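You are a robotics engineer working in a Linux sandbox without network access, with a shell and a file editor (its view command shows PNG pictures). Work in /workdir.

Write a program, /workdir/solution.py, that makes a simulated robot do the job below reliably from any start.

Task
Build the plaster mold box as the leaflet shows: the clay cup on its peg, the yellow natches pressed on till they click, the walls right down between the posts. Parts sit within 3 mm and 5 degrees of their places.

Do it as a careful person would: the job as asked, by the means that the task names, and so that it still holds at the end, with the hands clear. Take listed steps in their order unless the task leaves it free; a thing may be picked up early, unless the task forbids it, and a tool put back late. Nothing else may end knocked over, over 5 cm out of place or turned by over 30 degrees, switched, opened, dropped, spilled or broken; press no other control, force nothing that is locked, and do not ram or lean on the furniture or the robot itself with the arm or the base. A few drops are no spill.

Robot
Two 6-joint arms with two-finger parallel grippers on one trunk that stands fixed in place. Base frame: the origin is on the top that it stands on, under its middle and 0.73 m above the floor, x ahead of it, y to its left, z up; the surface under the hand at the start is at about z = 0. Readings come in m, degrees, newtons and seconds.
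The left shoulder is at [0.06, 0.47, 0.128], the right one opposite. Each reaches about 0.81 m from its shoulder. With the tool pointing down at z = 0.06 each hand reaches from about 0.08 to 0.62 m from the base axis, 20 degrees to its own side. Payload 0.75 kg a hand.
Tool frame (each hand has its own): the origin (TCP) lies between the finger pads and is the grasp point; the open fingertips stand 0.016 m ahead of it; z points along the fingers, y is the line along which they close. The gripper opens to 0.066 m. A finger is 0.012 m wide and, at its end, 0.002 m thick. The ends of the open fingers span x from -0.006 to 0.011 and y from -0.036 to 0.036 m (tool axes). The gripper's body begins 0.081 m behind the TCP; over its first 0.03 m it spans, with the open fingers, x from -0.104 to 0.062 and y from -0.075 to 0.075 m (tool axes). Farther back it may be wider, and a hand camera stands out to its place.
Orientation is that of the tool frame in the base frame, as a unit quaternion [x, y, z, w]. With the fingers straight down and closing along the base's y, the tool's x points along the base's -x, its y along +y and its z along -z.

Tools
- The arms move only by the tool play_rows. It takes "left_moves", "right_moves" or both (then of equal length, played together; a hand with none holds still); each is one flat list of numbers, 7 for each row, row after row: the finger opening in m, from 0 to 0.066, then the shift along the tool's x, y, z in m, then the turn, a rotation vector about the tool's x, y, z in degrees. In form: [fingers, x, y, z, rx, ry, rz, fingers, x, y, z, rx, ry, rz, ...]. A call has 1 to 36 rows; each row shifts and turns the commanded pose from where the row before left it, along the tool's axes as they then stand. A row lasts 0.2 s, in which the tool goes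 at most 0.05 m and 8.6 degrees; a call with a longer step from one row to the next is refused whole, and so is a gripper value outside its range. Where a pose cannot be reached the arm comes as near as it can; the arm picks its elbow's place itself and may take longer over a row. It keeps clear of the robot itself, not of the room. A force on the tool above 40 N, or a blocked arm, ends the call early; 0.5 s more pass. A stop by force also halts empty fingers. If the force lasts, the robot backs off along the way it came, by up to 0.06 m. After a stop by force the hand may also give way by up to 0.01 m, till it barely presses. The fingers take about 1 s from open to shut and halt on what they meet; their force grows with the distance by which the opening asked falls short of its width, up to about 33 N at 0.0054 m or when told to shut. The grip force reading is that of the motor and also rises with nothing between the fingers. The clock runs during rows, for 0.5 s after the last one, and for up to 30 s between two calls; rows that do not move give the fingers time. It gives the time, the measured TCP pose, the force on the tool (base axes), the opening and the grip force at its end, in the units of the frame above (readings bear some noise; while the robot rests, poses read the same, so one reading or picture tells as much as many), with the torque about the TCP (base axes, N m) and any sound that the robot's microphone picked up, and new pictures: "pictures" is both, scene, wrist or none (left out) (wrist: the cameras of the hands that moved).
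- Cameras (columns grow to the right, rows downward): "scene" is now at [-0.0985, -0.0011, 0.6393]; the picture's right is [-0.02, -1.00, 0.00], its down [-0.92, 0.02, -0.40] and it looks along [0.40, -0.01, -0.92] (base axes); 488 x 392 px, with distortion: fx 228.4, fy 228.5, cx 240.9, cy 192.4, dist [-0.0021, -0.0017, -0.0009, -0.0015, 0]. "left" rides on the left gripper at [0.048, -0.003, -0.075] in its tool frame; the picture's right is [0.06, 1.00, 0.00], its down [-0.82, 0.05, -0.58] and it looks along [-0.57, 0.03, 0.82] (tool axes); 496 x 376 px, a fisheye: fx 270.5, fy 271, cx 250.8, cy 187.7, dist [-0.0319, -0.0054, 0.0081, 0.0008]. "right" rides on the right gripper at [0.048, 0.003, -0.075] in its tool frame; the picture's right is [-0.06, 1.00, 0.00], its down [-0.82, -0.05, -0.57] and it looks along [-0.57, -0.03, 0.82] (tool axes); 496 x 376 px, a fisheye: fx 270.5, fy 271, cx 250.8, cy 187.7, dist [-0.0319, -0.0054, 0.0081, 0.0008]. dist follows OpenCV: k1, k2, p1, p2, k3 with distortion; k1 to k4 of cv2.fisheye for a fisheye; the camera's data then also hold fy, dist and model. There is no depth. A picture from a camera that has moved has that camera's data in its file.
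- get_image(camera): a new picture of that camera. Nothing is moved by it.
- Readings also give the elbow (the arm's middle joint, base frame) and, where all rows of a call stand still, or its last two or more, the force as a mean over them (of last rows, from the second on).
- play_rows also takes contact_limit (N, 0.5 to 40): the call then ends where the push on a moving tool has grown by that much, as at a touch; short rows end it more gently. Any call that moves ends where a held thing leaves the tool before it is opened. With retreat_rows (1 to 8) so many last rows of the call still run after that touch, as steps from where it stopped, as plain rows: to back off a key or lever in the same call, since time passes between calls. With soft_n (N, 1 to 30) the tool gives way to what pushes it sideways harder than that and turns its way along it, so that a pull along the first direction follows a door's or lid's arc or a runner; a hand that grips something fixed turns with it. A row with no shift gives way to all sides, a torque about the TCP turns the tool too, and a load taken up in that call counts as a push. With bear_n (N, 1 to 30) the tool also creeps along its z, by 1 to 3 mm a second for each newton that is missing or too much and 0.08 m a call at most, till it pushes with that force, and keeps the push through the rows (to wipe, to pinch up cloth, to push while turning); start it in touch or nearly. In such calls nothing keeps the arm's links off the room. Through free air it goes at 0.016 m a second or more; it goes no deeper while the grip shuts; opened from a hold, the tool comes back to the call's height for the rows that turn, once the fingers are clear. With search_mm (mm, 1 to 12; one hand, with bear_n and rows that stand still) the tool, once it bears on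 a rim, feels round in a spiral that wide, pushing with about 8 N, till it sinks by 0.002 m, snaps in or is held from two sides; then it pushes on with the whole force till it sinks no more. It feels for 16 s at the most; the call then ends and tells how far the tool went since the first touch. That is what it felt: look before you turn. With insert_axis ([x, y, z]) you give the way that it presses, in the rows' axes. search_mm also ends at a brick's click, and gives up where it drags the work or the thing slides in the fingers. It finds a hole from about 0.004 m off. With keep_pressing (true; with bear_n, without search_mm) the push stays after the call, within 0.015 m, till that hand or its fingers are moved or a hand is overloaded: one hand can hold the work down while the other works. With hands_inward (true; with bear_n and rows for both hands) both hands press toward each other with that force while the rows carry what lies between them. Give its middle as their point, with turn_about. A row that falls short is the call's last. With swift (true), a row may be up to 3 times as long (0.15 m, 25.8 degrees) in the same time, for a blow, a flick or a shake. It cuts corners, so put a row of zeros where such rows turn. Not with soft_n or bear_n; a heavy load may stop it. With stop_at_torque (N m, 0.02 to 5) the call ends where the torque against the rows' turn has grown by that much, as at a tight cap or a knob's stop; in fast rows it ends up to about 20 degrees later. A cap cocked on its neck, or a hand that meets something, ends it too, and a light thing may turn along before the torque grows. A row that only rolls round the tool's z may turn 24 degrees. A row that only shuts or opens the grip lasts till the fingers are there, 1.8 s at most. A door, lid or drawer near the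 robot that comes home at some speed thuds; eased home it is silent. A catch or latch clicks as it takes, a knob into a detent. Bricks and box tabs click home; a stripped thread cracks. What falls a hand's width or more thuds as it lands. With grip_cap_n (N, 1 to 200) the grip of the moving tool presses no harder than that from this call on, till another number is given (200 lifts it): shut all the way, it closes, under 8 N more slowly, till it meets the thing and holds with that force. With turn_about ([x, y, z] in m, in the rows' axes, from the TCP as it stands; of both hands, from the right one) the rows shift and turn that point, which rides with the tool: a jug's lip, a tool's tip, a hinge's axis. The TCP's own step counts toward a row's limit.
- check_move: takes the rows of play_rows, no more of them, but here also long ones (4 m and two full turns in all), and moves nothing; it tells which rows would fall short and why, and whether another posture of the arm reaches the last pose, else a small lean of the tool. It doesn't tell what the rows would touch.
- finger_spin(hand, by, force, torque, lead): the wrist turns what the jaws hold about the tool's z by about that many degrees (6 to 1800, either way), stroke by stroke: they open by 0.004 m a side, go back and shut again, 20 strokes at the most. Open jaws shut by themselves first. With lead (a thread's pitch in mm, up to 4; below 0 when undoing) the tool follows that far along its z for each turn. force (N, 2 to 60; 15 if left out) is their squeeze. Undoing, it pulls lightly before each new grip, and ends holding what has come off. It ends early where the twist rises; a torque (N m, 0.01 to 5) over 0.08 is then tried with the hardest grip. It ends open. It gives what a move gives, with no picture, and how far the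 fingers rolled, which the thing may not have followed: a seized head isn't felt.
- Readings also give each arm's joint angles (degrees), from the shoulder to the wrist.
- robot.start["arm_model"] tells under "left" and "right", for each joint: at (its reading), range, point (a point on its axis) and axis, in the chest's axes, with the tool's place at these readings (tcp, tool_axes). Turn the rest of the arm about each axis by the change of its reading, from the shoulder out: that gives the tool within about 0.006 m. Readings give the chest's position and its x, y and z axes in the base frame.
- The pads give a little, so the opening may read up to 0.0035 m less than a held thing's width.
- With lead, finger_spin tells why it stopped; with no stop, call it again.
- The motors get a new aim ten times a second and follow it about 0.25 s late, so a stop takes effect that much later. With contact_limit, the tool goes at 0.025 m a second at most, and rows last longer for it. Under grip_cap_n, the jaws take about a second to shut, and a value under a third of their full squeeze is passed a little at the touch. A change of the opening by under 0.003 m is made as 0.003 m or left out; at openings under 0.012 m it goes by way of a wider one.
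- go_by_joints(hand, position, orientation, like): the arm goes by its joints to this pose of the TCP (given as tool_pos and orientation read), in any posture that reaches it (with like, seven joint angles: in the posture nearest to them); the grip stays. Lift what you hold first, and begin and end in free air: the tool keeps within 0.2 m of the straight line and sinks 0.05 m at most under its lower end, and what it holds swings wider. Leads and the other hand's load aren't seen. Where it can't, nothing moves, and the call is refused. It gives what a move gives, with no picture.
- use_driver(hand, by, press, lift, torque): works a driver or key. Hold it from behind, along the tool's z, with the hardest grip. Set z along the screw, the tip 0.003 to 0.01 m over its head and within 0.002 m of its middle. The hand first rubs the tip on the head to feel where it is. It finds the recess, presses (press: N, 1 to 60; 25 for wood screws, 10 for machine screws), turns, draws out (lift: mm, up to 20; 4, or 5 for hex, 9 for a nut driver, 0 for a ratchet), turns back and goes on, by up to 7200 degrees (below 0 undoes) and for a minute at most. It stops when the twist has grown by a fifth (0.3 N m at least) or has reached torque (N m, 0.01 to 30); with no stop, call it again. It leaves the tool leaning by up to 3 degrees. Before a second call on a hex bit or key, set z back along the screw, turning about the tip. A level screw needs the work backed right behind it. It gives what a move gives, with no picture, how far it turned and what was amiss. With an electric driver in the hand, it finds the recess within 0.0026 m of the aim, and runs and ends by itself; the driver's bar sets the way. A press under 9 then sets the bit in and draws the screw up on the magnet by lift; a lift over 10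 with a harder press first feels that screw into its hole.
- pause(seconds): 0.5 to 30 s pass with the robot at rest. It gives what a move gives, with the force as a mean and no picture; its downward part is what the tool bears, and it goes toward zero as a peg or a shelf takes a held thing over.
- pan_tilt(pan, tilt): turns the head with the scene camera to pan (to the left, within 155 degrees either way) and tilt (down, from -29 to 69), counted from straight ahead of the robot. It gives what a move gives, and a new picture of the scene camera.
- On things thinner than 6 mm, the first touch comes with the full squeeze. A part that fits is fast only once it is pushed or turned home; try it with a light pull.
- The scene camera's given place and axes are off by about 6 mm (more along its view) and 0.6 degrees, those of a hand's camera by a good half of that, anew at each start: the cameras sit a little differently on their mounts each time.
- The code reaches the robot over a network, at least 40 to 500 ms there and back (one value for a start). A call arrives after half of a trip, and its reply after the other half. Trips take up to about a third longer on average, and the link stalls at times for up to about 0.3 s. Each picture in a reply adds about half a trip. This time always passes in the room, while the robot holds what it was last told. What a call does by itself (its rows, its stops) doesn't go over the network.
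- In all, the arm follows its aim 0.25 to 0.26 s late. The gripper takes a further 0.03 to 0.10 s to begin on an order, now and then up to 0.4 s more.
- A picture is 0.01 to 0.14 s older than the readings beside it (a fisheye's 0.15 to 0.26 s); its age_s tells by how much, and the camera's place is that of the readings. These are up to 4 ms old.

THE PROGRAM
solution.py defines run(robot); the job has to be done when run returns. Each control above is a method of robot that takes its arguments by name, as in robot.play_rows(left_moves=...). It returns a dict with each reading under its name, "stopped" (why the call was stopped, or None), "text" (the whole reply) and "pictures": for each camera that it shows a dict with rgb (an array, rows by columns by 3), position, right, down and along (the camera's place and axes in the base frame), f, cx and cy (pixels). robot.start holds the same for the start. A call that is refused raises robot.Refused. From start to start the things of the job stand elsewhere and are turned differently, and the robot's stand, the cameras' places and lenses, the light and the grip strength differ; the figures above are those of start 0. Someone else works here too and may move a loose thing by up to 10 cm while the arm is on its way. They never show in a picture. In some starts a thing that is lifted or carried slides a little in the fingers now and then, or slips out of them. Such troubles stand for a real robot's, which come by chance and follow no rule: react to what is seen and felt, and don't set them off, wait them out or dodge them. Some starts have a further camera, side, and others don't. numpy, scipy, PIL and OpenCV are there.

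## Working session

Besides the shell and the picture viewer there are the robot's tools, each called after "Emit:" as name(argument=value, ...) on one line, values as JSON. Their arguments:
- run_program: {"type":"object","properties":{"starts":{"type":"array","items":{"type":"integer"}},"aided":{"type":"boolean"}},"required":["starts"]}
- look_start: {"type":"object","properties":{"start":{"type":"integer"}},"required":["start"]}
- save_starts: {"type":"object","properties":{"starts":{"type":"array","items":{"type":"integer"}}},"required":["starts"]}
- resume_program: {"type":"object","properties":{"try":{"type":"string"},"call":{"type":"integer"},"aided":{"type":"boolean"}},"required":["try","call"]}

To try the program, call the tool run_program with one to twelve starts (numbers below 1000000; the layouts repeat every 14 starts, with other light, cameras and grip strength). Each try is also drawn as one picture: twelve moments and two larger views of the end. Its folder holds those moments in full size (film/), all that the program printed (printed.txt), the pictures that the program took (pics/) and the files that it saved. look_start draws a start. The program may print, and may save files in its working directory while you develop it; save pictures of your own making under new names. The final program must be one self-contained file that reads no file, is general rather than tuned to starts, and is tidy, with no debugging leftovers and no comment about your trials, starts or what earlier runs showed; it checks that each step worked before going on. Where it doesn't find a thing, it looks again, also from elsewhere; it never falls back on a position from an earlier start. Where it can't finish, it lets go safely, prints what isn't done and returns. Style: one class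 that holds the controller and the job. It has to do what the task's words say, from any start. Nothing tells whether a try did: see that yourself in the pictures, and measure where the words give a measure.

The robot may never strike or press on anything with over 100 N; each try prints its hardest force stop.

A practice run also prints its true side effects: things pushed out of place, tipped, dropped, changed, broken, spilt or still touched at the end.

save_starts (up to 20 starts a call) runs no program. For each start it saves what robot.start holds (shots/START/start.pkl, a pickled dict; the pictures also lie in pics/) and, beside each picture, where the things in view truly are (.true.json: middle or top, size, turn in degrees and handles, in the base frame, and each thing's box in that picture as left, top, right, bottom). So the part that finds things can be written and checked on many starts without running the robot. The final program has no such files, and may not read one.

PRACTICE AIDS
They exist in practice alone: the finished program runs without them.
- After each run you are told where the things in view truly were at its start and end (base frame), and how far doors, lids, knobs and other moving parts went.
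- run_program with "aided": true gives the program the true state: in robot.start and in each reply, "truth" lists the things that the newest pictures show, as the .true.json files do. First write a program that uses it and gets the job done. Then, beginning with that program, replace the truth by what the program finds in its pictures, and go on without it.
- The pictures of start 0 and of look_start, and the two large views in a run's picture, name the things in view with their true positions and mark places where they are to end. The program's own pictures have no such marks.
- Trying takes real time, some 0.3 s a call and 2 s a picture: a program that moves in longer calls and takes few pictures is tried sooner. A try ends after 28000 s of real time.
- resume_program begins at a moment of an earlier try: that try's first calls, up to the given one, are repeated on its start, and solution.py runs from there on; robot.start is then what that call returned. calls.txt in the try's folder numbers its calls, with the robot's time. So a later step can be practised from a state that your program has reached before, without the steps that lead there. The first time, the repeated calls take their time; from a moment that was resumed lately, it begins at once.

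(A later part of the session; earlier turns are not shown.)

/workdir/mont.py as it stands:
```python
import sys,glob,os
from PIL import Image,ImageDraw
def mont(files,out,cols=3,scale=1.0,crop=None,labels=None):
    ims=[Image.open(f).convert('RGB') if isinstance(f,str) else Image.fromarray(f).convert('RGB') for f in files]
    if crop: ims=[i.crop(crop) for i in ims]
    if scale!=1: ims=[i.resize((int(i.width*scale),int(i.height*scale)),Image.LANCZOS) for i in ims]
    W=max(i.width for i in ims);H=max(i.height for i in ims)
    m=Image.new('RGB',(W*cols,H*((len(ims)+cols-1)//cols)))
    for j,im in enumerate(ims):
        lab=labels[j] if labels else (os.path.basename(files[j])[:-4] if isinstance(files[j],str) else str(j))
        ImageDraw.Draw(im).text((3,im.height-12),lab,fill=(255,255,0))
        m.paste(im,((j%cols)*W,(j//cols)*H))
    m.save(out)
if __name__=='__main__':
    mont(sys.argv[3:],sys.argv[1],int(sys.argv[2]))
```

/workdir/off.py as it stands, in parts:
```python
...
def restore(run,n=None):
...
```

View /workdir/runs/016_start1/film.png

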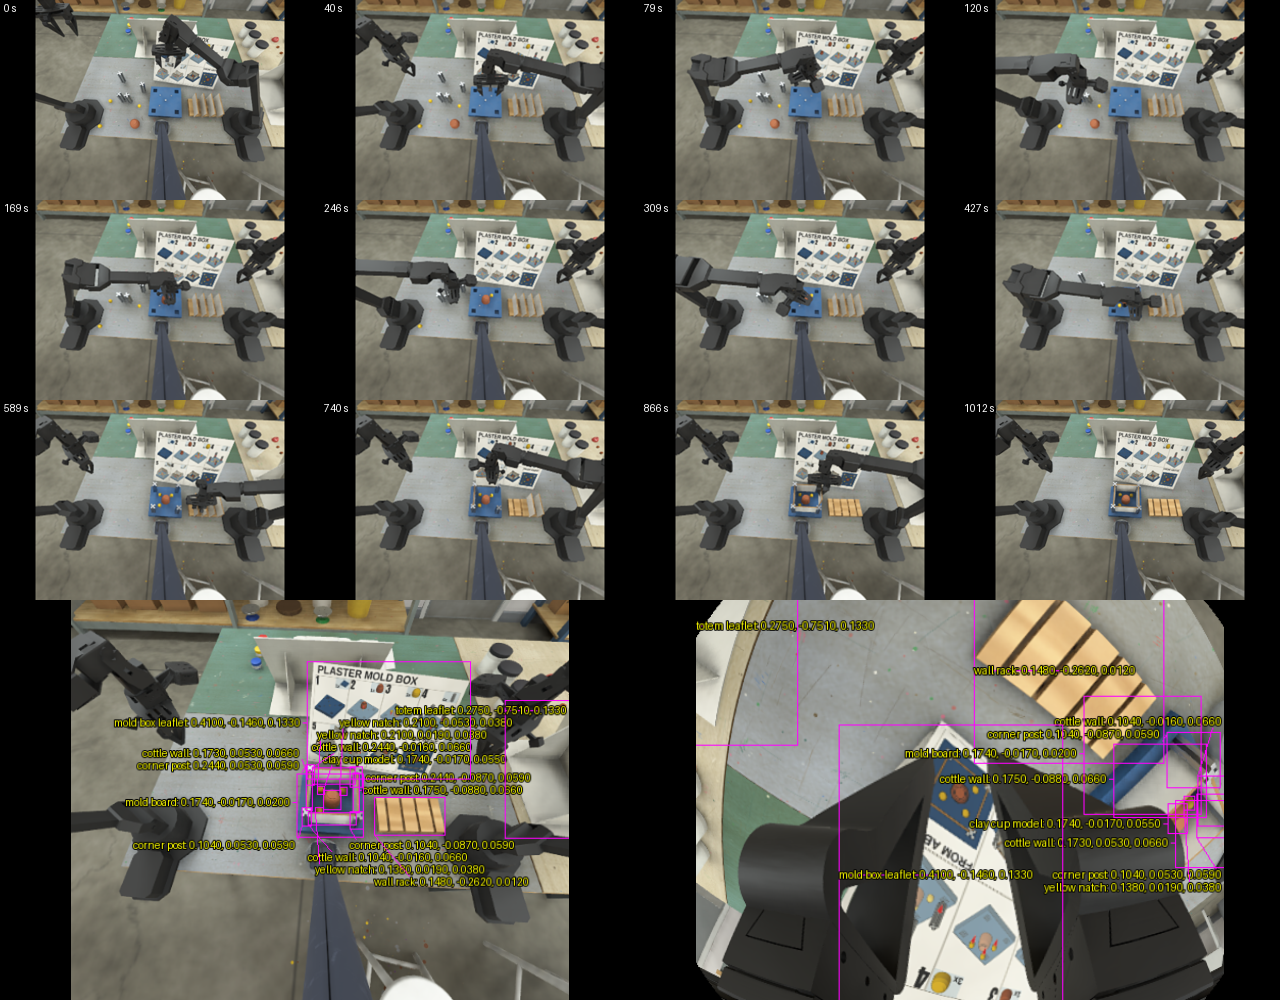

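```bash
cd /workdir && grep -n "" runs/016_start1/dev.txt | sed -n '/PICK right wall/,$p' | cut -c1-170 | head -120
```

```text
105:185 PICK right wall [ 138. -196.   12.    2.] pitch -0 h 36 t 573.0
106:187    recheck [ 0.6 -0.  -0.2] q 1.00 s 1.00
107:188    recheck [-0.4 -0.1 -0.3] q 0.90 s 1.00
108:190    carried 2 [ 0.3 -0.1 -0.4 -0.  -0.1  0.1]
109:191    hold [-0.3 -0.3  0.4 -0.6 -0.1  0.1] q 0.92 w 0.0051 at   [146, -192, 50, 2.0, 0]
110:192    hold [ 0.  -0.1 -0.2  0.   0.  -0.1] q 0.87 w 0.0051 at   [146, -192, 162, 2.0, 0]
111:193    hold [-1.6  0.1  0.9  0.2  1.  -0.3] q 0.90 w 0.0051 at   [245, -16, 164, 90.0, 1]
112:193    board [-0.2 -0.4  0.1 -0.   0.  -0.1] 72 96 [0. 0. 0. 0. 0. 0.]
113:194    board [-0.2 -0.5  0.2 -0.   0.  -0.2] 69 97 [ 0.01 -0.02  0.06 -0.12 -0.31  0.01]
114:198    carried 4 [-0.1 -0.3  0.1 -0.1 -0.   0.2]
115:199    hold [ 1.3  0.2 -0.9  0.3 -0.8  0.2] q 0.85* w 0.0051 at [ 0.5  0.7 74.   0.5 -0.5  0.3]  [244, -17, 140, 90.0, 1]
116:200    hold [ 0.6  0.1 -0.4  0.1 -0.4  0.2] q 1.00 w 0.0051 at [ 0.   0.5 62.3  0.3 -0.3  0.3]  [244, -18, 128, 90.0, 0]
117:201    hold [ 0.1  0.  -0.1  0.  -0.   0. ] q 1.00 w 0.0051 at [-1.5  0.3 39.8 -0.   0.   0.1]  [244, -19, 106, 90.0, 0]
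118:202    hold [ 0.8 -0.  -0.2 -0.  -0.7  0.1] q 0.90 w 0.0051 at [ 0.4  1.  -0.6 -0.1 -0.6  0.4]  [243, -18, 66, 90.0, 0]
119:205 SITS far wall True [-0.   1.2 -1.2  0.1 -0.1  0.3] q 0.91 s 1.48 [243, -18, 66, 90.0, 0]
120:206 PICK left wall [237. -20.  28. -90.] pitch -0 h 36 t 555.4
121:208    recheck [ 0.  -0.5  0.3] q 1.00 s 0.77
122:209    recheck [-0.  -0.2 -0.1] q 0.85 s 0.77
123:211    carried 2 [-0.  -0.6 -0.3  0.  -0.1 -0.1]
124:212    hold SLID [ 3.3  0.3  1.3  0.5 -3.4 -0.1] q 0.82 w 0.0051 at   [243, -18, 66, 90.0, 1]
125:213    hold SLID [-4.2  0.1  0.3 -0.1  4.8  0.4] q 0.97* w 0.0051 at   [244, -18, 161, 90.0, 1]
126:214    hold SLID [-2.6  0.  -2.5 -0.1  3.8 -0. ] q 0.92* w 0.0051 at   [175, 52, 160, 180.0, 3]
127:214    board [ 0.2  0.5 -0.4  0.1 -0.   0.2] 64 90 [0. 0. 0. 0. 0. 0.]
128:215    board [ 0.7  0.2 -0.4  0.1 -0.   0.2] 63 90 [-0.02 -0.03  0.03  0.04 -0.07 -0.01]
129:222    carried 7 [-0.7  0.6  0.2  0.1  0.   0.2]
130:223    hold [-1.7 -0.1  1.1  0.   0.9 -0. ] q 0.83* w 0.0051 at [-1.1 -0.5 76.   0.   1.   0.2]  [175, 53, 140, 180.0, 1]
131:224    hold [-0.   0.  -0.3 -0.   0.1  0. ] q 0.87 w 0.0051 at [ 0.7 -0.  60.9 -0.  -0.   0.1]  [176, 53, 125, 180.0, 2]
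132:225    hold SLID [ 2.7 -0.1 -1.4 -0.1 -1.5 -0.1] q 0.93 w 0.0051 at [ 3.2 -0.4 39.6 -0.1 -1.5  0.3]  [176, 53, 105, -180.0, 2]
133:226    hold [ 0.7 -0.2 -0.2 -0.2 -1.1 -0.5] q 0.93 w 0.0051 at [-0.1 -0.7 -0.3 -0.3 -0.4 -0.1]  [174, 53, 66, 180.0, 1]
134:229 SITS left wall True [ 0.  -0.8 -0.6  0.1 -0.5  0. ] q 1.00 s 1.47 [173, 52, 66, 180.0, 0]
135:230 PICK right wall [ 140. -242.   12.    2.] pitch -0 h 36 t 634.6
136:232    recheck [ 0.9 -0.5 -0.3] q 1.00 s 1.00
137:233    recheck [-1.4  0.1  0.3] q 0.98 s 1.00
138:236    carried 3 [-0.6  0.7  0.8  0.2 -0.1  0. ]
139:237    hold [ 0.8  0.5 -0.3 -0.3 -0.4 -0.1] q 0.92 w 0.0051 at   [148, -238, 50, 2.0, 0]
140:238    hold [ 0.  -0.4  0.2 -0.2  0.3 -0. ] q 0.93 w 0.0051 at   [148, -238, 164, 2.0, 0]
141:239    hold SLID [-2.7  0.2  1.8  0.2  1.4 -0.3] q 0.93* w 0.0051 at   [246, -16, 163, 90.0, 1]
142:239    board [-0.9  0.   0.1  0.   0.  -0. ] 64 86 [0. 0. 0. 0. 0. 0.]
143:240    board [-1.2  0.1  0.2 -0.   0.  -0.1] 64 86 [-0.01  0.01  0.   -0.   -0.01 -0.01]
144:243    carried 3 [-0.2 -0.2  0.1 -0.  -0.   0. ]
145:244    hold [ 0.5  0.1 -0.2  0.2 -0.3 -0.1] q 0.87 w 0.0051 at [-0.4  0.6 74.3  0.3 -0.1 -0. ]  [243, -17, 139, 90.0, 2]
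146:245    hold [ 1.6  0.1 -1.1  0.1 -0.9 -0. ] q 0.83* w 0.0051 at [ 0.7  0.1 61.1  0.3 -0.8 -0.2]  [244, -17, 127, 90.0, 1]
147:246    hold SLID [ 2.6  0.2 -1.9  0.4 -1.7  0.5] q 0.98* w 0.0051 at [ 1.5  0.3 38.8  0.3 -1.7 -0. ]  [244, -18, 106, 90.0, 1]
148:247    hold [ 0.  -0.   0.9 -0.1 -0.7  0.1] q 0.87 w 0.0051 at [ 0.5  0.9 -1.1 -0.4 -0.8  0.2]  [243, -18, 66, 90.0, 0]
149:250 SITS far wall True [ 0.   0.5 -1.4  0.1 -0.4  0.1] q 0.90 s 1.45 [243, -18, 66, 90.0, 0]
150:250 PICK right wall [ 142. -333.   12.    2.] pitch -0 h 36 t 757.6
151:252    recheck [ 0.4 -0.  -0.2] q 0.97 s 1.00
152:253    recheck [-0.3 -0.2  0.2] q 0.87 s 1.00
153:258    carried 5 [-0.4 -0.  -0.1  0.   0.   0.5]
154:259    hold [-0.2 -0.1 -0.4 -0.7 -0.3 -0.3] q 0.92 w 0.0051 at   [151, -330, 50, 2.0, 0]
155:260    hold [ 0.1 -0.1 -0.3  0.1 -0.   0.1] q 0.95 w 0.0051 at   [152, -330, 163, 2.0, 0]
156:261    hold [-0.4  0.1  0.5  0.1  0.2  0.1] q 0.92 w 0.0051 at   [103, -16, 163, 90.0, 1]
157:261    board [ 1.2  0.5 -0.   0.   0.   0.1] 50 68 [0. 0. 0. 0. 0. 0.]
158:262    board [ 1.1  0.   0.  -0.  -0.   0.1] 50 68 [ 0.01  0.    0.01 -0.06  0.02  0.01]
159:268    carried 6 [-0.4  0.1 -0.4  0.   0.2  0. ]
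160:269    hold [-0.4  0.4  0.2  0.3  0.3 -0.2] q 0.85 w 0.0051 at [-0.7  0.7 74.7  0.5  0.6 -0.1]  [104, -17, 140, 90.0, 1]
161:270    hold [ 0.4 -0.1 -0.3  0.  -0.2 -0. ] q 0.95* w 0.0051 at [ 0.4  0.2 62.2 -0.  -0.2  0.1]  [104, -17, 128, 90.0, 0]
162:271    hold SLID [ 2.2 -0.  -1.7  0.1 -1.4  0.1] q 0.98 w 0.0051 at [ 1.8  0.2 38.9  0.1 -1.4  0.2]  [104, -17, 106, 90.0, 0]
163:272    hold [-0.3 -0.   1.3 -0.1 -0.5 -0. ] q 0.89 w 0.0051 at [-0.3  0.  -0.4 -0.2 -0.6  0.1]  [104, -18, 66, 90.0, 0]
164:275 SITS near wall True [-0.   0.1  1.2 -0.1 -0.1  0.1] q 0.94 s 1.47 [104, -18, 66, 90.0, 0]
165:275 PICK right wall [ 141. -288.   12.    2.] pitch -0 h 36 t 819.1
166:277    recheck [ 0.7 -0.  -0.2] q 0.90 s 1.00
167:278    recheck [-0.5  0.3 -0.3] q 0.88 s 1.00
168:280    carried 2 [ 0.3 -0.1  0.6 -0.  -0.1  0.4]
169:281    hold [-0.4 -0.4  0.  -0.7  0.2  0.1] q 0.90 w 0.0051 at   [149, -284, 50, 2.0, 0]
170:282    hold [-0.1  0.2 -0.1  0.2  0.1 -0.1] q 0.92 w 0.0051 at   [149, -285, 164, 2.0, 0]
171:283    hold SLID [-2.1 -0.2  1.6 -0.1  1.3 -0.1] q 0.90 w 0.0051 at   [174, -86, 161, 0.0, 1]
172:283    board [-1.4 -0.3 -0.  -0.  -0.   0.1] 33 49 [0. 0. 0. 0. 0. 0.]
173:284    board [-0.2 -0.4 -0.1 -0.  -0.  -0. ] 34 50 [-0.18 -0.06  0.04  0.03 -0.06 -0.08]
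174:286    carried 2 [ 0.1 -0.   0.2  0.   0.   0.1]
175:287    hold [-1.6  0.  -0.6  0.1 -0.7 -0.3] q 0.92* w 0.0051 at [-1.1  0.4 75.3  0.3 -0.9 -0.2]  [176, -87, 141, 0.0, 5]
176:288    hold SLID [  9.7  -0.9   3.   -0.4 -15.4   0.2] q 0.95* w 0.0051 at [  7.8   0.4  67.1  -0.2 -15.2   0.1]  [175, -86, 133, 0.0, 12]
177:289    hold [ 0.3 -0.1  0.3 -0.1  0.8  0.1] q 0.93 w 0.0051 at [  8.6   1.2  98.1  -0.3 -14.5   0.1]  [176, -85, 163, 0.0, 13]
178:293    carried 4 [ 0.3 -0.  -0.5 -0.1 -0.1 -0.1]
179:294    hold [ 1.1 -0.2 -0.5 -0.1  0.5  0.1] q 0.88 w 0.0051 at [ 0.8 -0.6 73.3 -0.2  0.6 -0.1]  [177, -87, 140, 0.0, 2]
180:295    hold [ 0.8  0.  -0.3  0.   0.6  0. ] q 0.95 w 0.0051 at [ 1.3 -0.6 61.9 -0.2  0.8 -0.3]  [176, -87, 129, 0.0, 2]
181:296    hold [ 0.2  0.  -0.2  0.  -0.2 -0. ] q 0.97 w 0.0051 at [ 0.4 -1.1 39.8 -0.2 -0.1 -0. ]  [175, -87, 107, 0.0, 1]
182:297    hold SLID [-2.2  1.2  3.2  0.6  2.6 -0.1] q 0.90 w 0.0051 at [-1.6 -0.2  2.   0.4  2.4 -0.1]  [175, -87, 66, 0.0, 1]
183:298    hold SLID [-3.  -0.4 -1.1 -0.2  2.4 -0.3] q 0.85 w 0.0051 at [-4.3 -0.3 95.9  0.2  4.8 -0.4]  [175, -88, 161, 0.0, 1]
184:303    carried 5 [-0.4 -0.1  0.3  0.1  0.2 -0. ]
185:304    hold SLID [ 2.1  0.4  1.8  0.3 -1.9  0. ] q 0.90 w 0.0051 at [ 1.7  1.4 77.4  0.5 -2.   0.2]  [176, -86, 141, 1.0, 5]
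186:305    hold SLID [ 1.3 -1.1 -3.4 -0.5 -1.6  0.3] q 0.90 w 0.0051 at [ 3.9  0.9 93.5 -0.  -3.8  0.6]  [177, -86, 160, 1.0, 5]
187:310    carried 5 [0.2 0.1 0.4 0.1 0.  0.1]
188:311    hold SLID [ 2.6 -0.2  0.  -0.1 -2.5  0.1] q 1.00 w 0.0051 at [ 2.4 -1.7 73.4 -0.2 -2.4  0.1]  [175, -88, 140, 0.0, 2]
189:312    hold SLID [-2.7 -0.  -1.2  0.   2.2 -0.1] q 0.90 w 0.0051 at [-2.2 -0.5 60.8  0.1  2.2 -0.1]  [175, -87, 129, 0.0, 2]
190:313    hold SLID [ 2.5  0.   1.5 -0.  -2.   0. ] q 0.97 w 0.0051 at [ 2.2 -0.5 41.1 -0.3 -1.8  0. ]  [175, -86, 108, 0.0, 1]
191:314    hold SLID [-2.4  1.3  3.4  0.6  3.  -0.2] q 0.88 w 0.0051 at [-2.6 -0.2  2.5  0.4  2.9  0.1]  [174, -87, 66, 0.0, 1]
192:315    hold SLID [ 3.4 -1.5 -3.2 -0.7 -4.1  0.1] q 1.00* w 0.0051 at [ 0.6 -1.6 94.4 -0.2 -1.2  0.3]  [174, -88, 161, 0.0, 1]
193:318    carried 3 [ 0.4  0.1  0.2  0.  -0.1  0.1]
194:319    hold [-0.3  0.2  0.3  0.   0.4  0. ] q 1.00 w 0.0051 at [ 1.3  0.4 74.8 -0.1  0.4 -0. ]  [176, -86, 141, 0.0, 2]
195:320    hold SLID [-2.4  0.1 -1.2  0.1  2.  -0.1] q 0.92 w 0.0051 at [-2.7 -0.6 61.3 -0.2  2.2  0.1]  [174, -87, 129, 0.0, 1]
196:321    hold SLID [ 2.4  0.1  1.2 -0.  -2.1  0.1] q 0.97 w 0.0051 at [ 1.4  0.  41.1 -0.2 -1.9  0. ]  [175, -86, 108, 0.0, 1]
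197:322    hold SLID [-2.6  1.3  3.5  0.6  3.  -0.2] q 0.90 w 0.0051 at [-3.5 -0.4  2.5  0.5  3.   0.2]  [174, -87, 66, 0.0, 1]
198:323    hold SLID [ 1.5 -1.7 -3.9 -0.7 -2.3  0. ] q 0.92 w 0.0051 at [-0.8 -1.4 93.2 -0.2  0.4  0.1]  [175, -87, 161, 0.0, 1]
199:329    carried 6 [ 0.   0.2  0.1 -0.  -0.   0. ]
200:330    hold [-0.4  0.2 -0.5  0.1  0.2  0.1] q 0.92 w 0.0051 at [-2.1 -0.7 73.1 -0.1  0.4 -0. ]  [174, -87, 141, 0.0, 1]
201:331    hold [-0.1  0.   0.   0.   0.1 -0. ] q 0.90 w 0.0051 at [-0.7 -0.9 62.  -0.2  0.2  0.1]  [175, -87, 130, 0.0, 1]
202:332    hold [-0.3 -0.  -0.  -0.   0.3  0. ] q 0.90 w 0.0051 at [-1.7 -0.9 39.7 -0.3  0.3 -0.1]  [174, -87, 107, 0.0, 1]
203:333    hold SLID [-3.7  1.6  5.5  0.8  3.1 -0.2] q 0.90 w 0.0051 at [-5.1 -0.2  4.2  0.7  3.2  0. ]  [174, -88, 66, 0.0, 1]
204:334    hold SLID [ 5.7  0.1 -4.7  0.7 -4.2  0.3] q 0.98* w 0.0051 at [ 0.  -1.  91.   1.5 -0.9  0.5]  [174, -89, 158, 0.0, 2]
205:337    carried 3 [0.3 0.3 0.4 0.1 0.1 0.1]
206:338    hold [-1.7 -0.1 -1.  -0.1  1.4  0. ] q 0.92 w 0.0051 at [-1.   0.7 72.6 -0.2  1.3 -0.1]  [175, -86, 140, 0.0, 1]
207:339    hold [ 1.7 -0.   1.3 -0.1 -1.2  0.1] q 0.98 w 0.0051 at [ 1.2 -0.3 64.2 -0.1 -1.2 -0.1]  [175, -87, 131, 0.0, 0]
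208:340    hold [-0.1  0.  -0.1  0.   0.   0. ] q 0.98 w 0.0051 at [-0.6 -0.1 40.   0.1  0.2 -0.2]  [174, -87, 107, 0.0, 1]
209:341    hold SLID [-3.7  0.2  4.8 -0.3  4.3 -0.4] q 0.95 w 0.0051 at [-5.  -1.   3.6 -0.3  4.2 -0.4]  [173, -88, 66, 0.0, 0]
210:342    hold SLID [ 4.2  0.  -4.   0.6 -4.7  0.3] q 1.00* w 0.0051 at [ 0.5 -0.6 92.9  0.3 -1.  -0.3]  [174, -88, 159, 0.0, 1]
211:344    carried 2 [-0.1 -0.2  0.7 -0.1  0.  -0. ]
212:345    hold [-0.4 -0.1 -1.3 -0.1  0.   0. ] q 0.92 w 0.0051 at [-2.2 -1.8 72.9 -0.3  0.2  0.1]  [173, -89, 141, 0.0, 1]
213:346    hold [ 0.9 -0.   0.8 -0.1 -0.6  0. ] q 0.97 w 0.0051 at [-0.1 -0.6 62.9 -0.4 -0.4  0.1]  [174, -87, 130, 0.0, 1]
214:347    hold [-1.7 -0.  -1.   0.   1.3 -0.1] q 0.92 w 0.0051 at [-1.8 -0.9 38.8 -0.   1.5 -0.1]  [174, -88, 107, 0.0, 1]
215:348    hold [ 0.9  0.1  1.2  0.2 -0.3 -0.2] q 0.90 w 0.0051 at [ 1.  -1.2 -0.5  0.1 -0.8  0. ]  [175, -88, 66, 0.0, 0]
216:351 SITS right wall True [-0.  -0.   1.6  0.5 -0.2  0. ] q 0.68 s 1.52 [175, -88, 66, 0.0, 0]
217:END 1006.8
```

```bash
cd /workdir && cat > t28.py <<'E'
from off import *
from mont import mont
job,L=restore('016_start1',300)
ims=[];labs=[]
for i in (191,193,199,202,212,213,214,225,283,297,320,333):
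    o=L[i][2]; h=list(o['pictures'])[0]
    ims.append(o['pictures'][h]['rgb']); labs.append(str(i))
mont(ims,'v/w1.png',4,0.8,labels=labs)
E
python3 t28.py
```

```text
(no output)
```

View /workdir/v/w1.png

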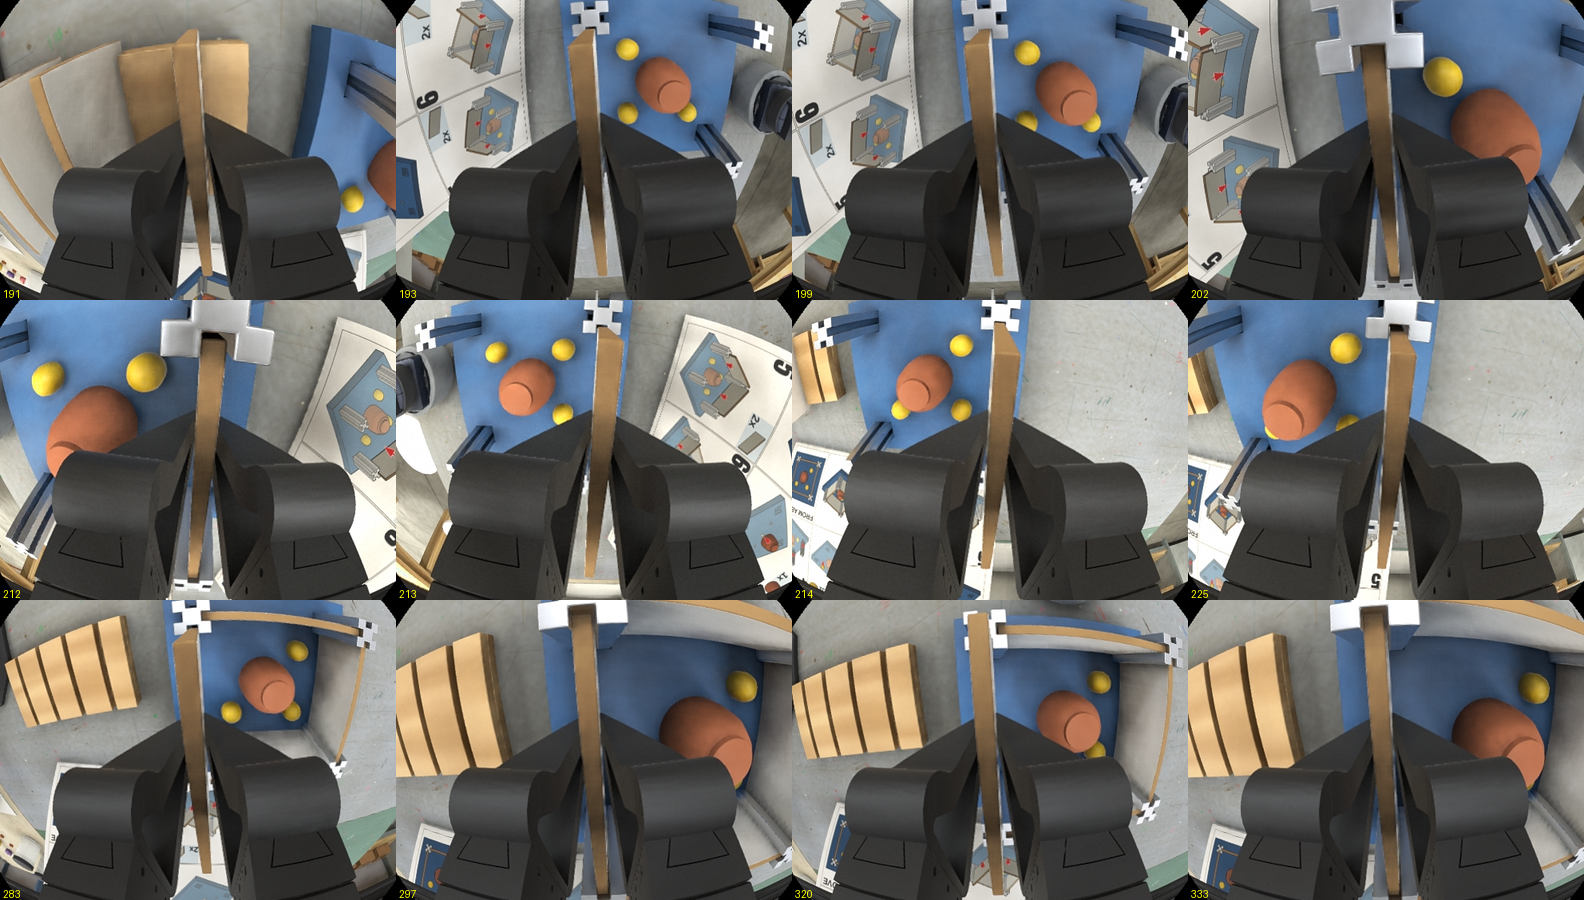

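```bash
cd /workdir && cat > t29.py <<'E'
from off import *
from mont import mont
job,L=restore('016_start1',300)
ims=[];labs=[]
I=(191,192,193,199,201,202,212,213,214,225,283,287)
for part in (0,1):
  for i in I:
    o=L[i][2]; h=list(o['pictures'])[0]
    im=o['pictures'][h]['rgb']
    cx=240 if h=='right' else 262
    c=im[10:110,cx-45:cx+45] if part==0 else im[276:376,(258 if h=='right' else 243)-45:(258 if h=='right' else 243)+45]
    ims.append(c); labs.append(str(i))
mont(ims,'v/w2.png',6,2.8,labels=labs)
E
python3 t29.py
```

```text
(no output)
```

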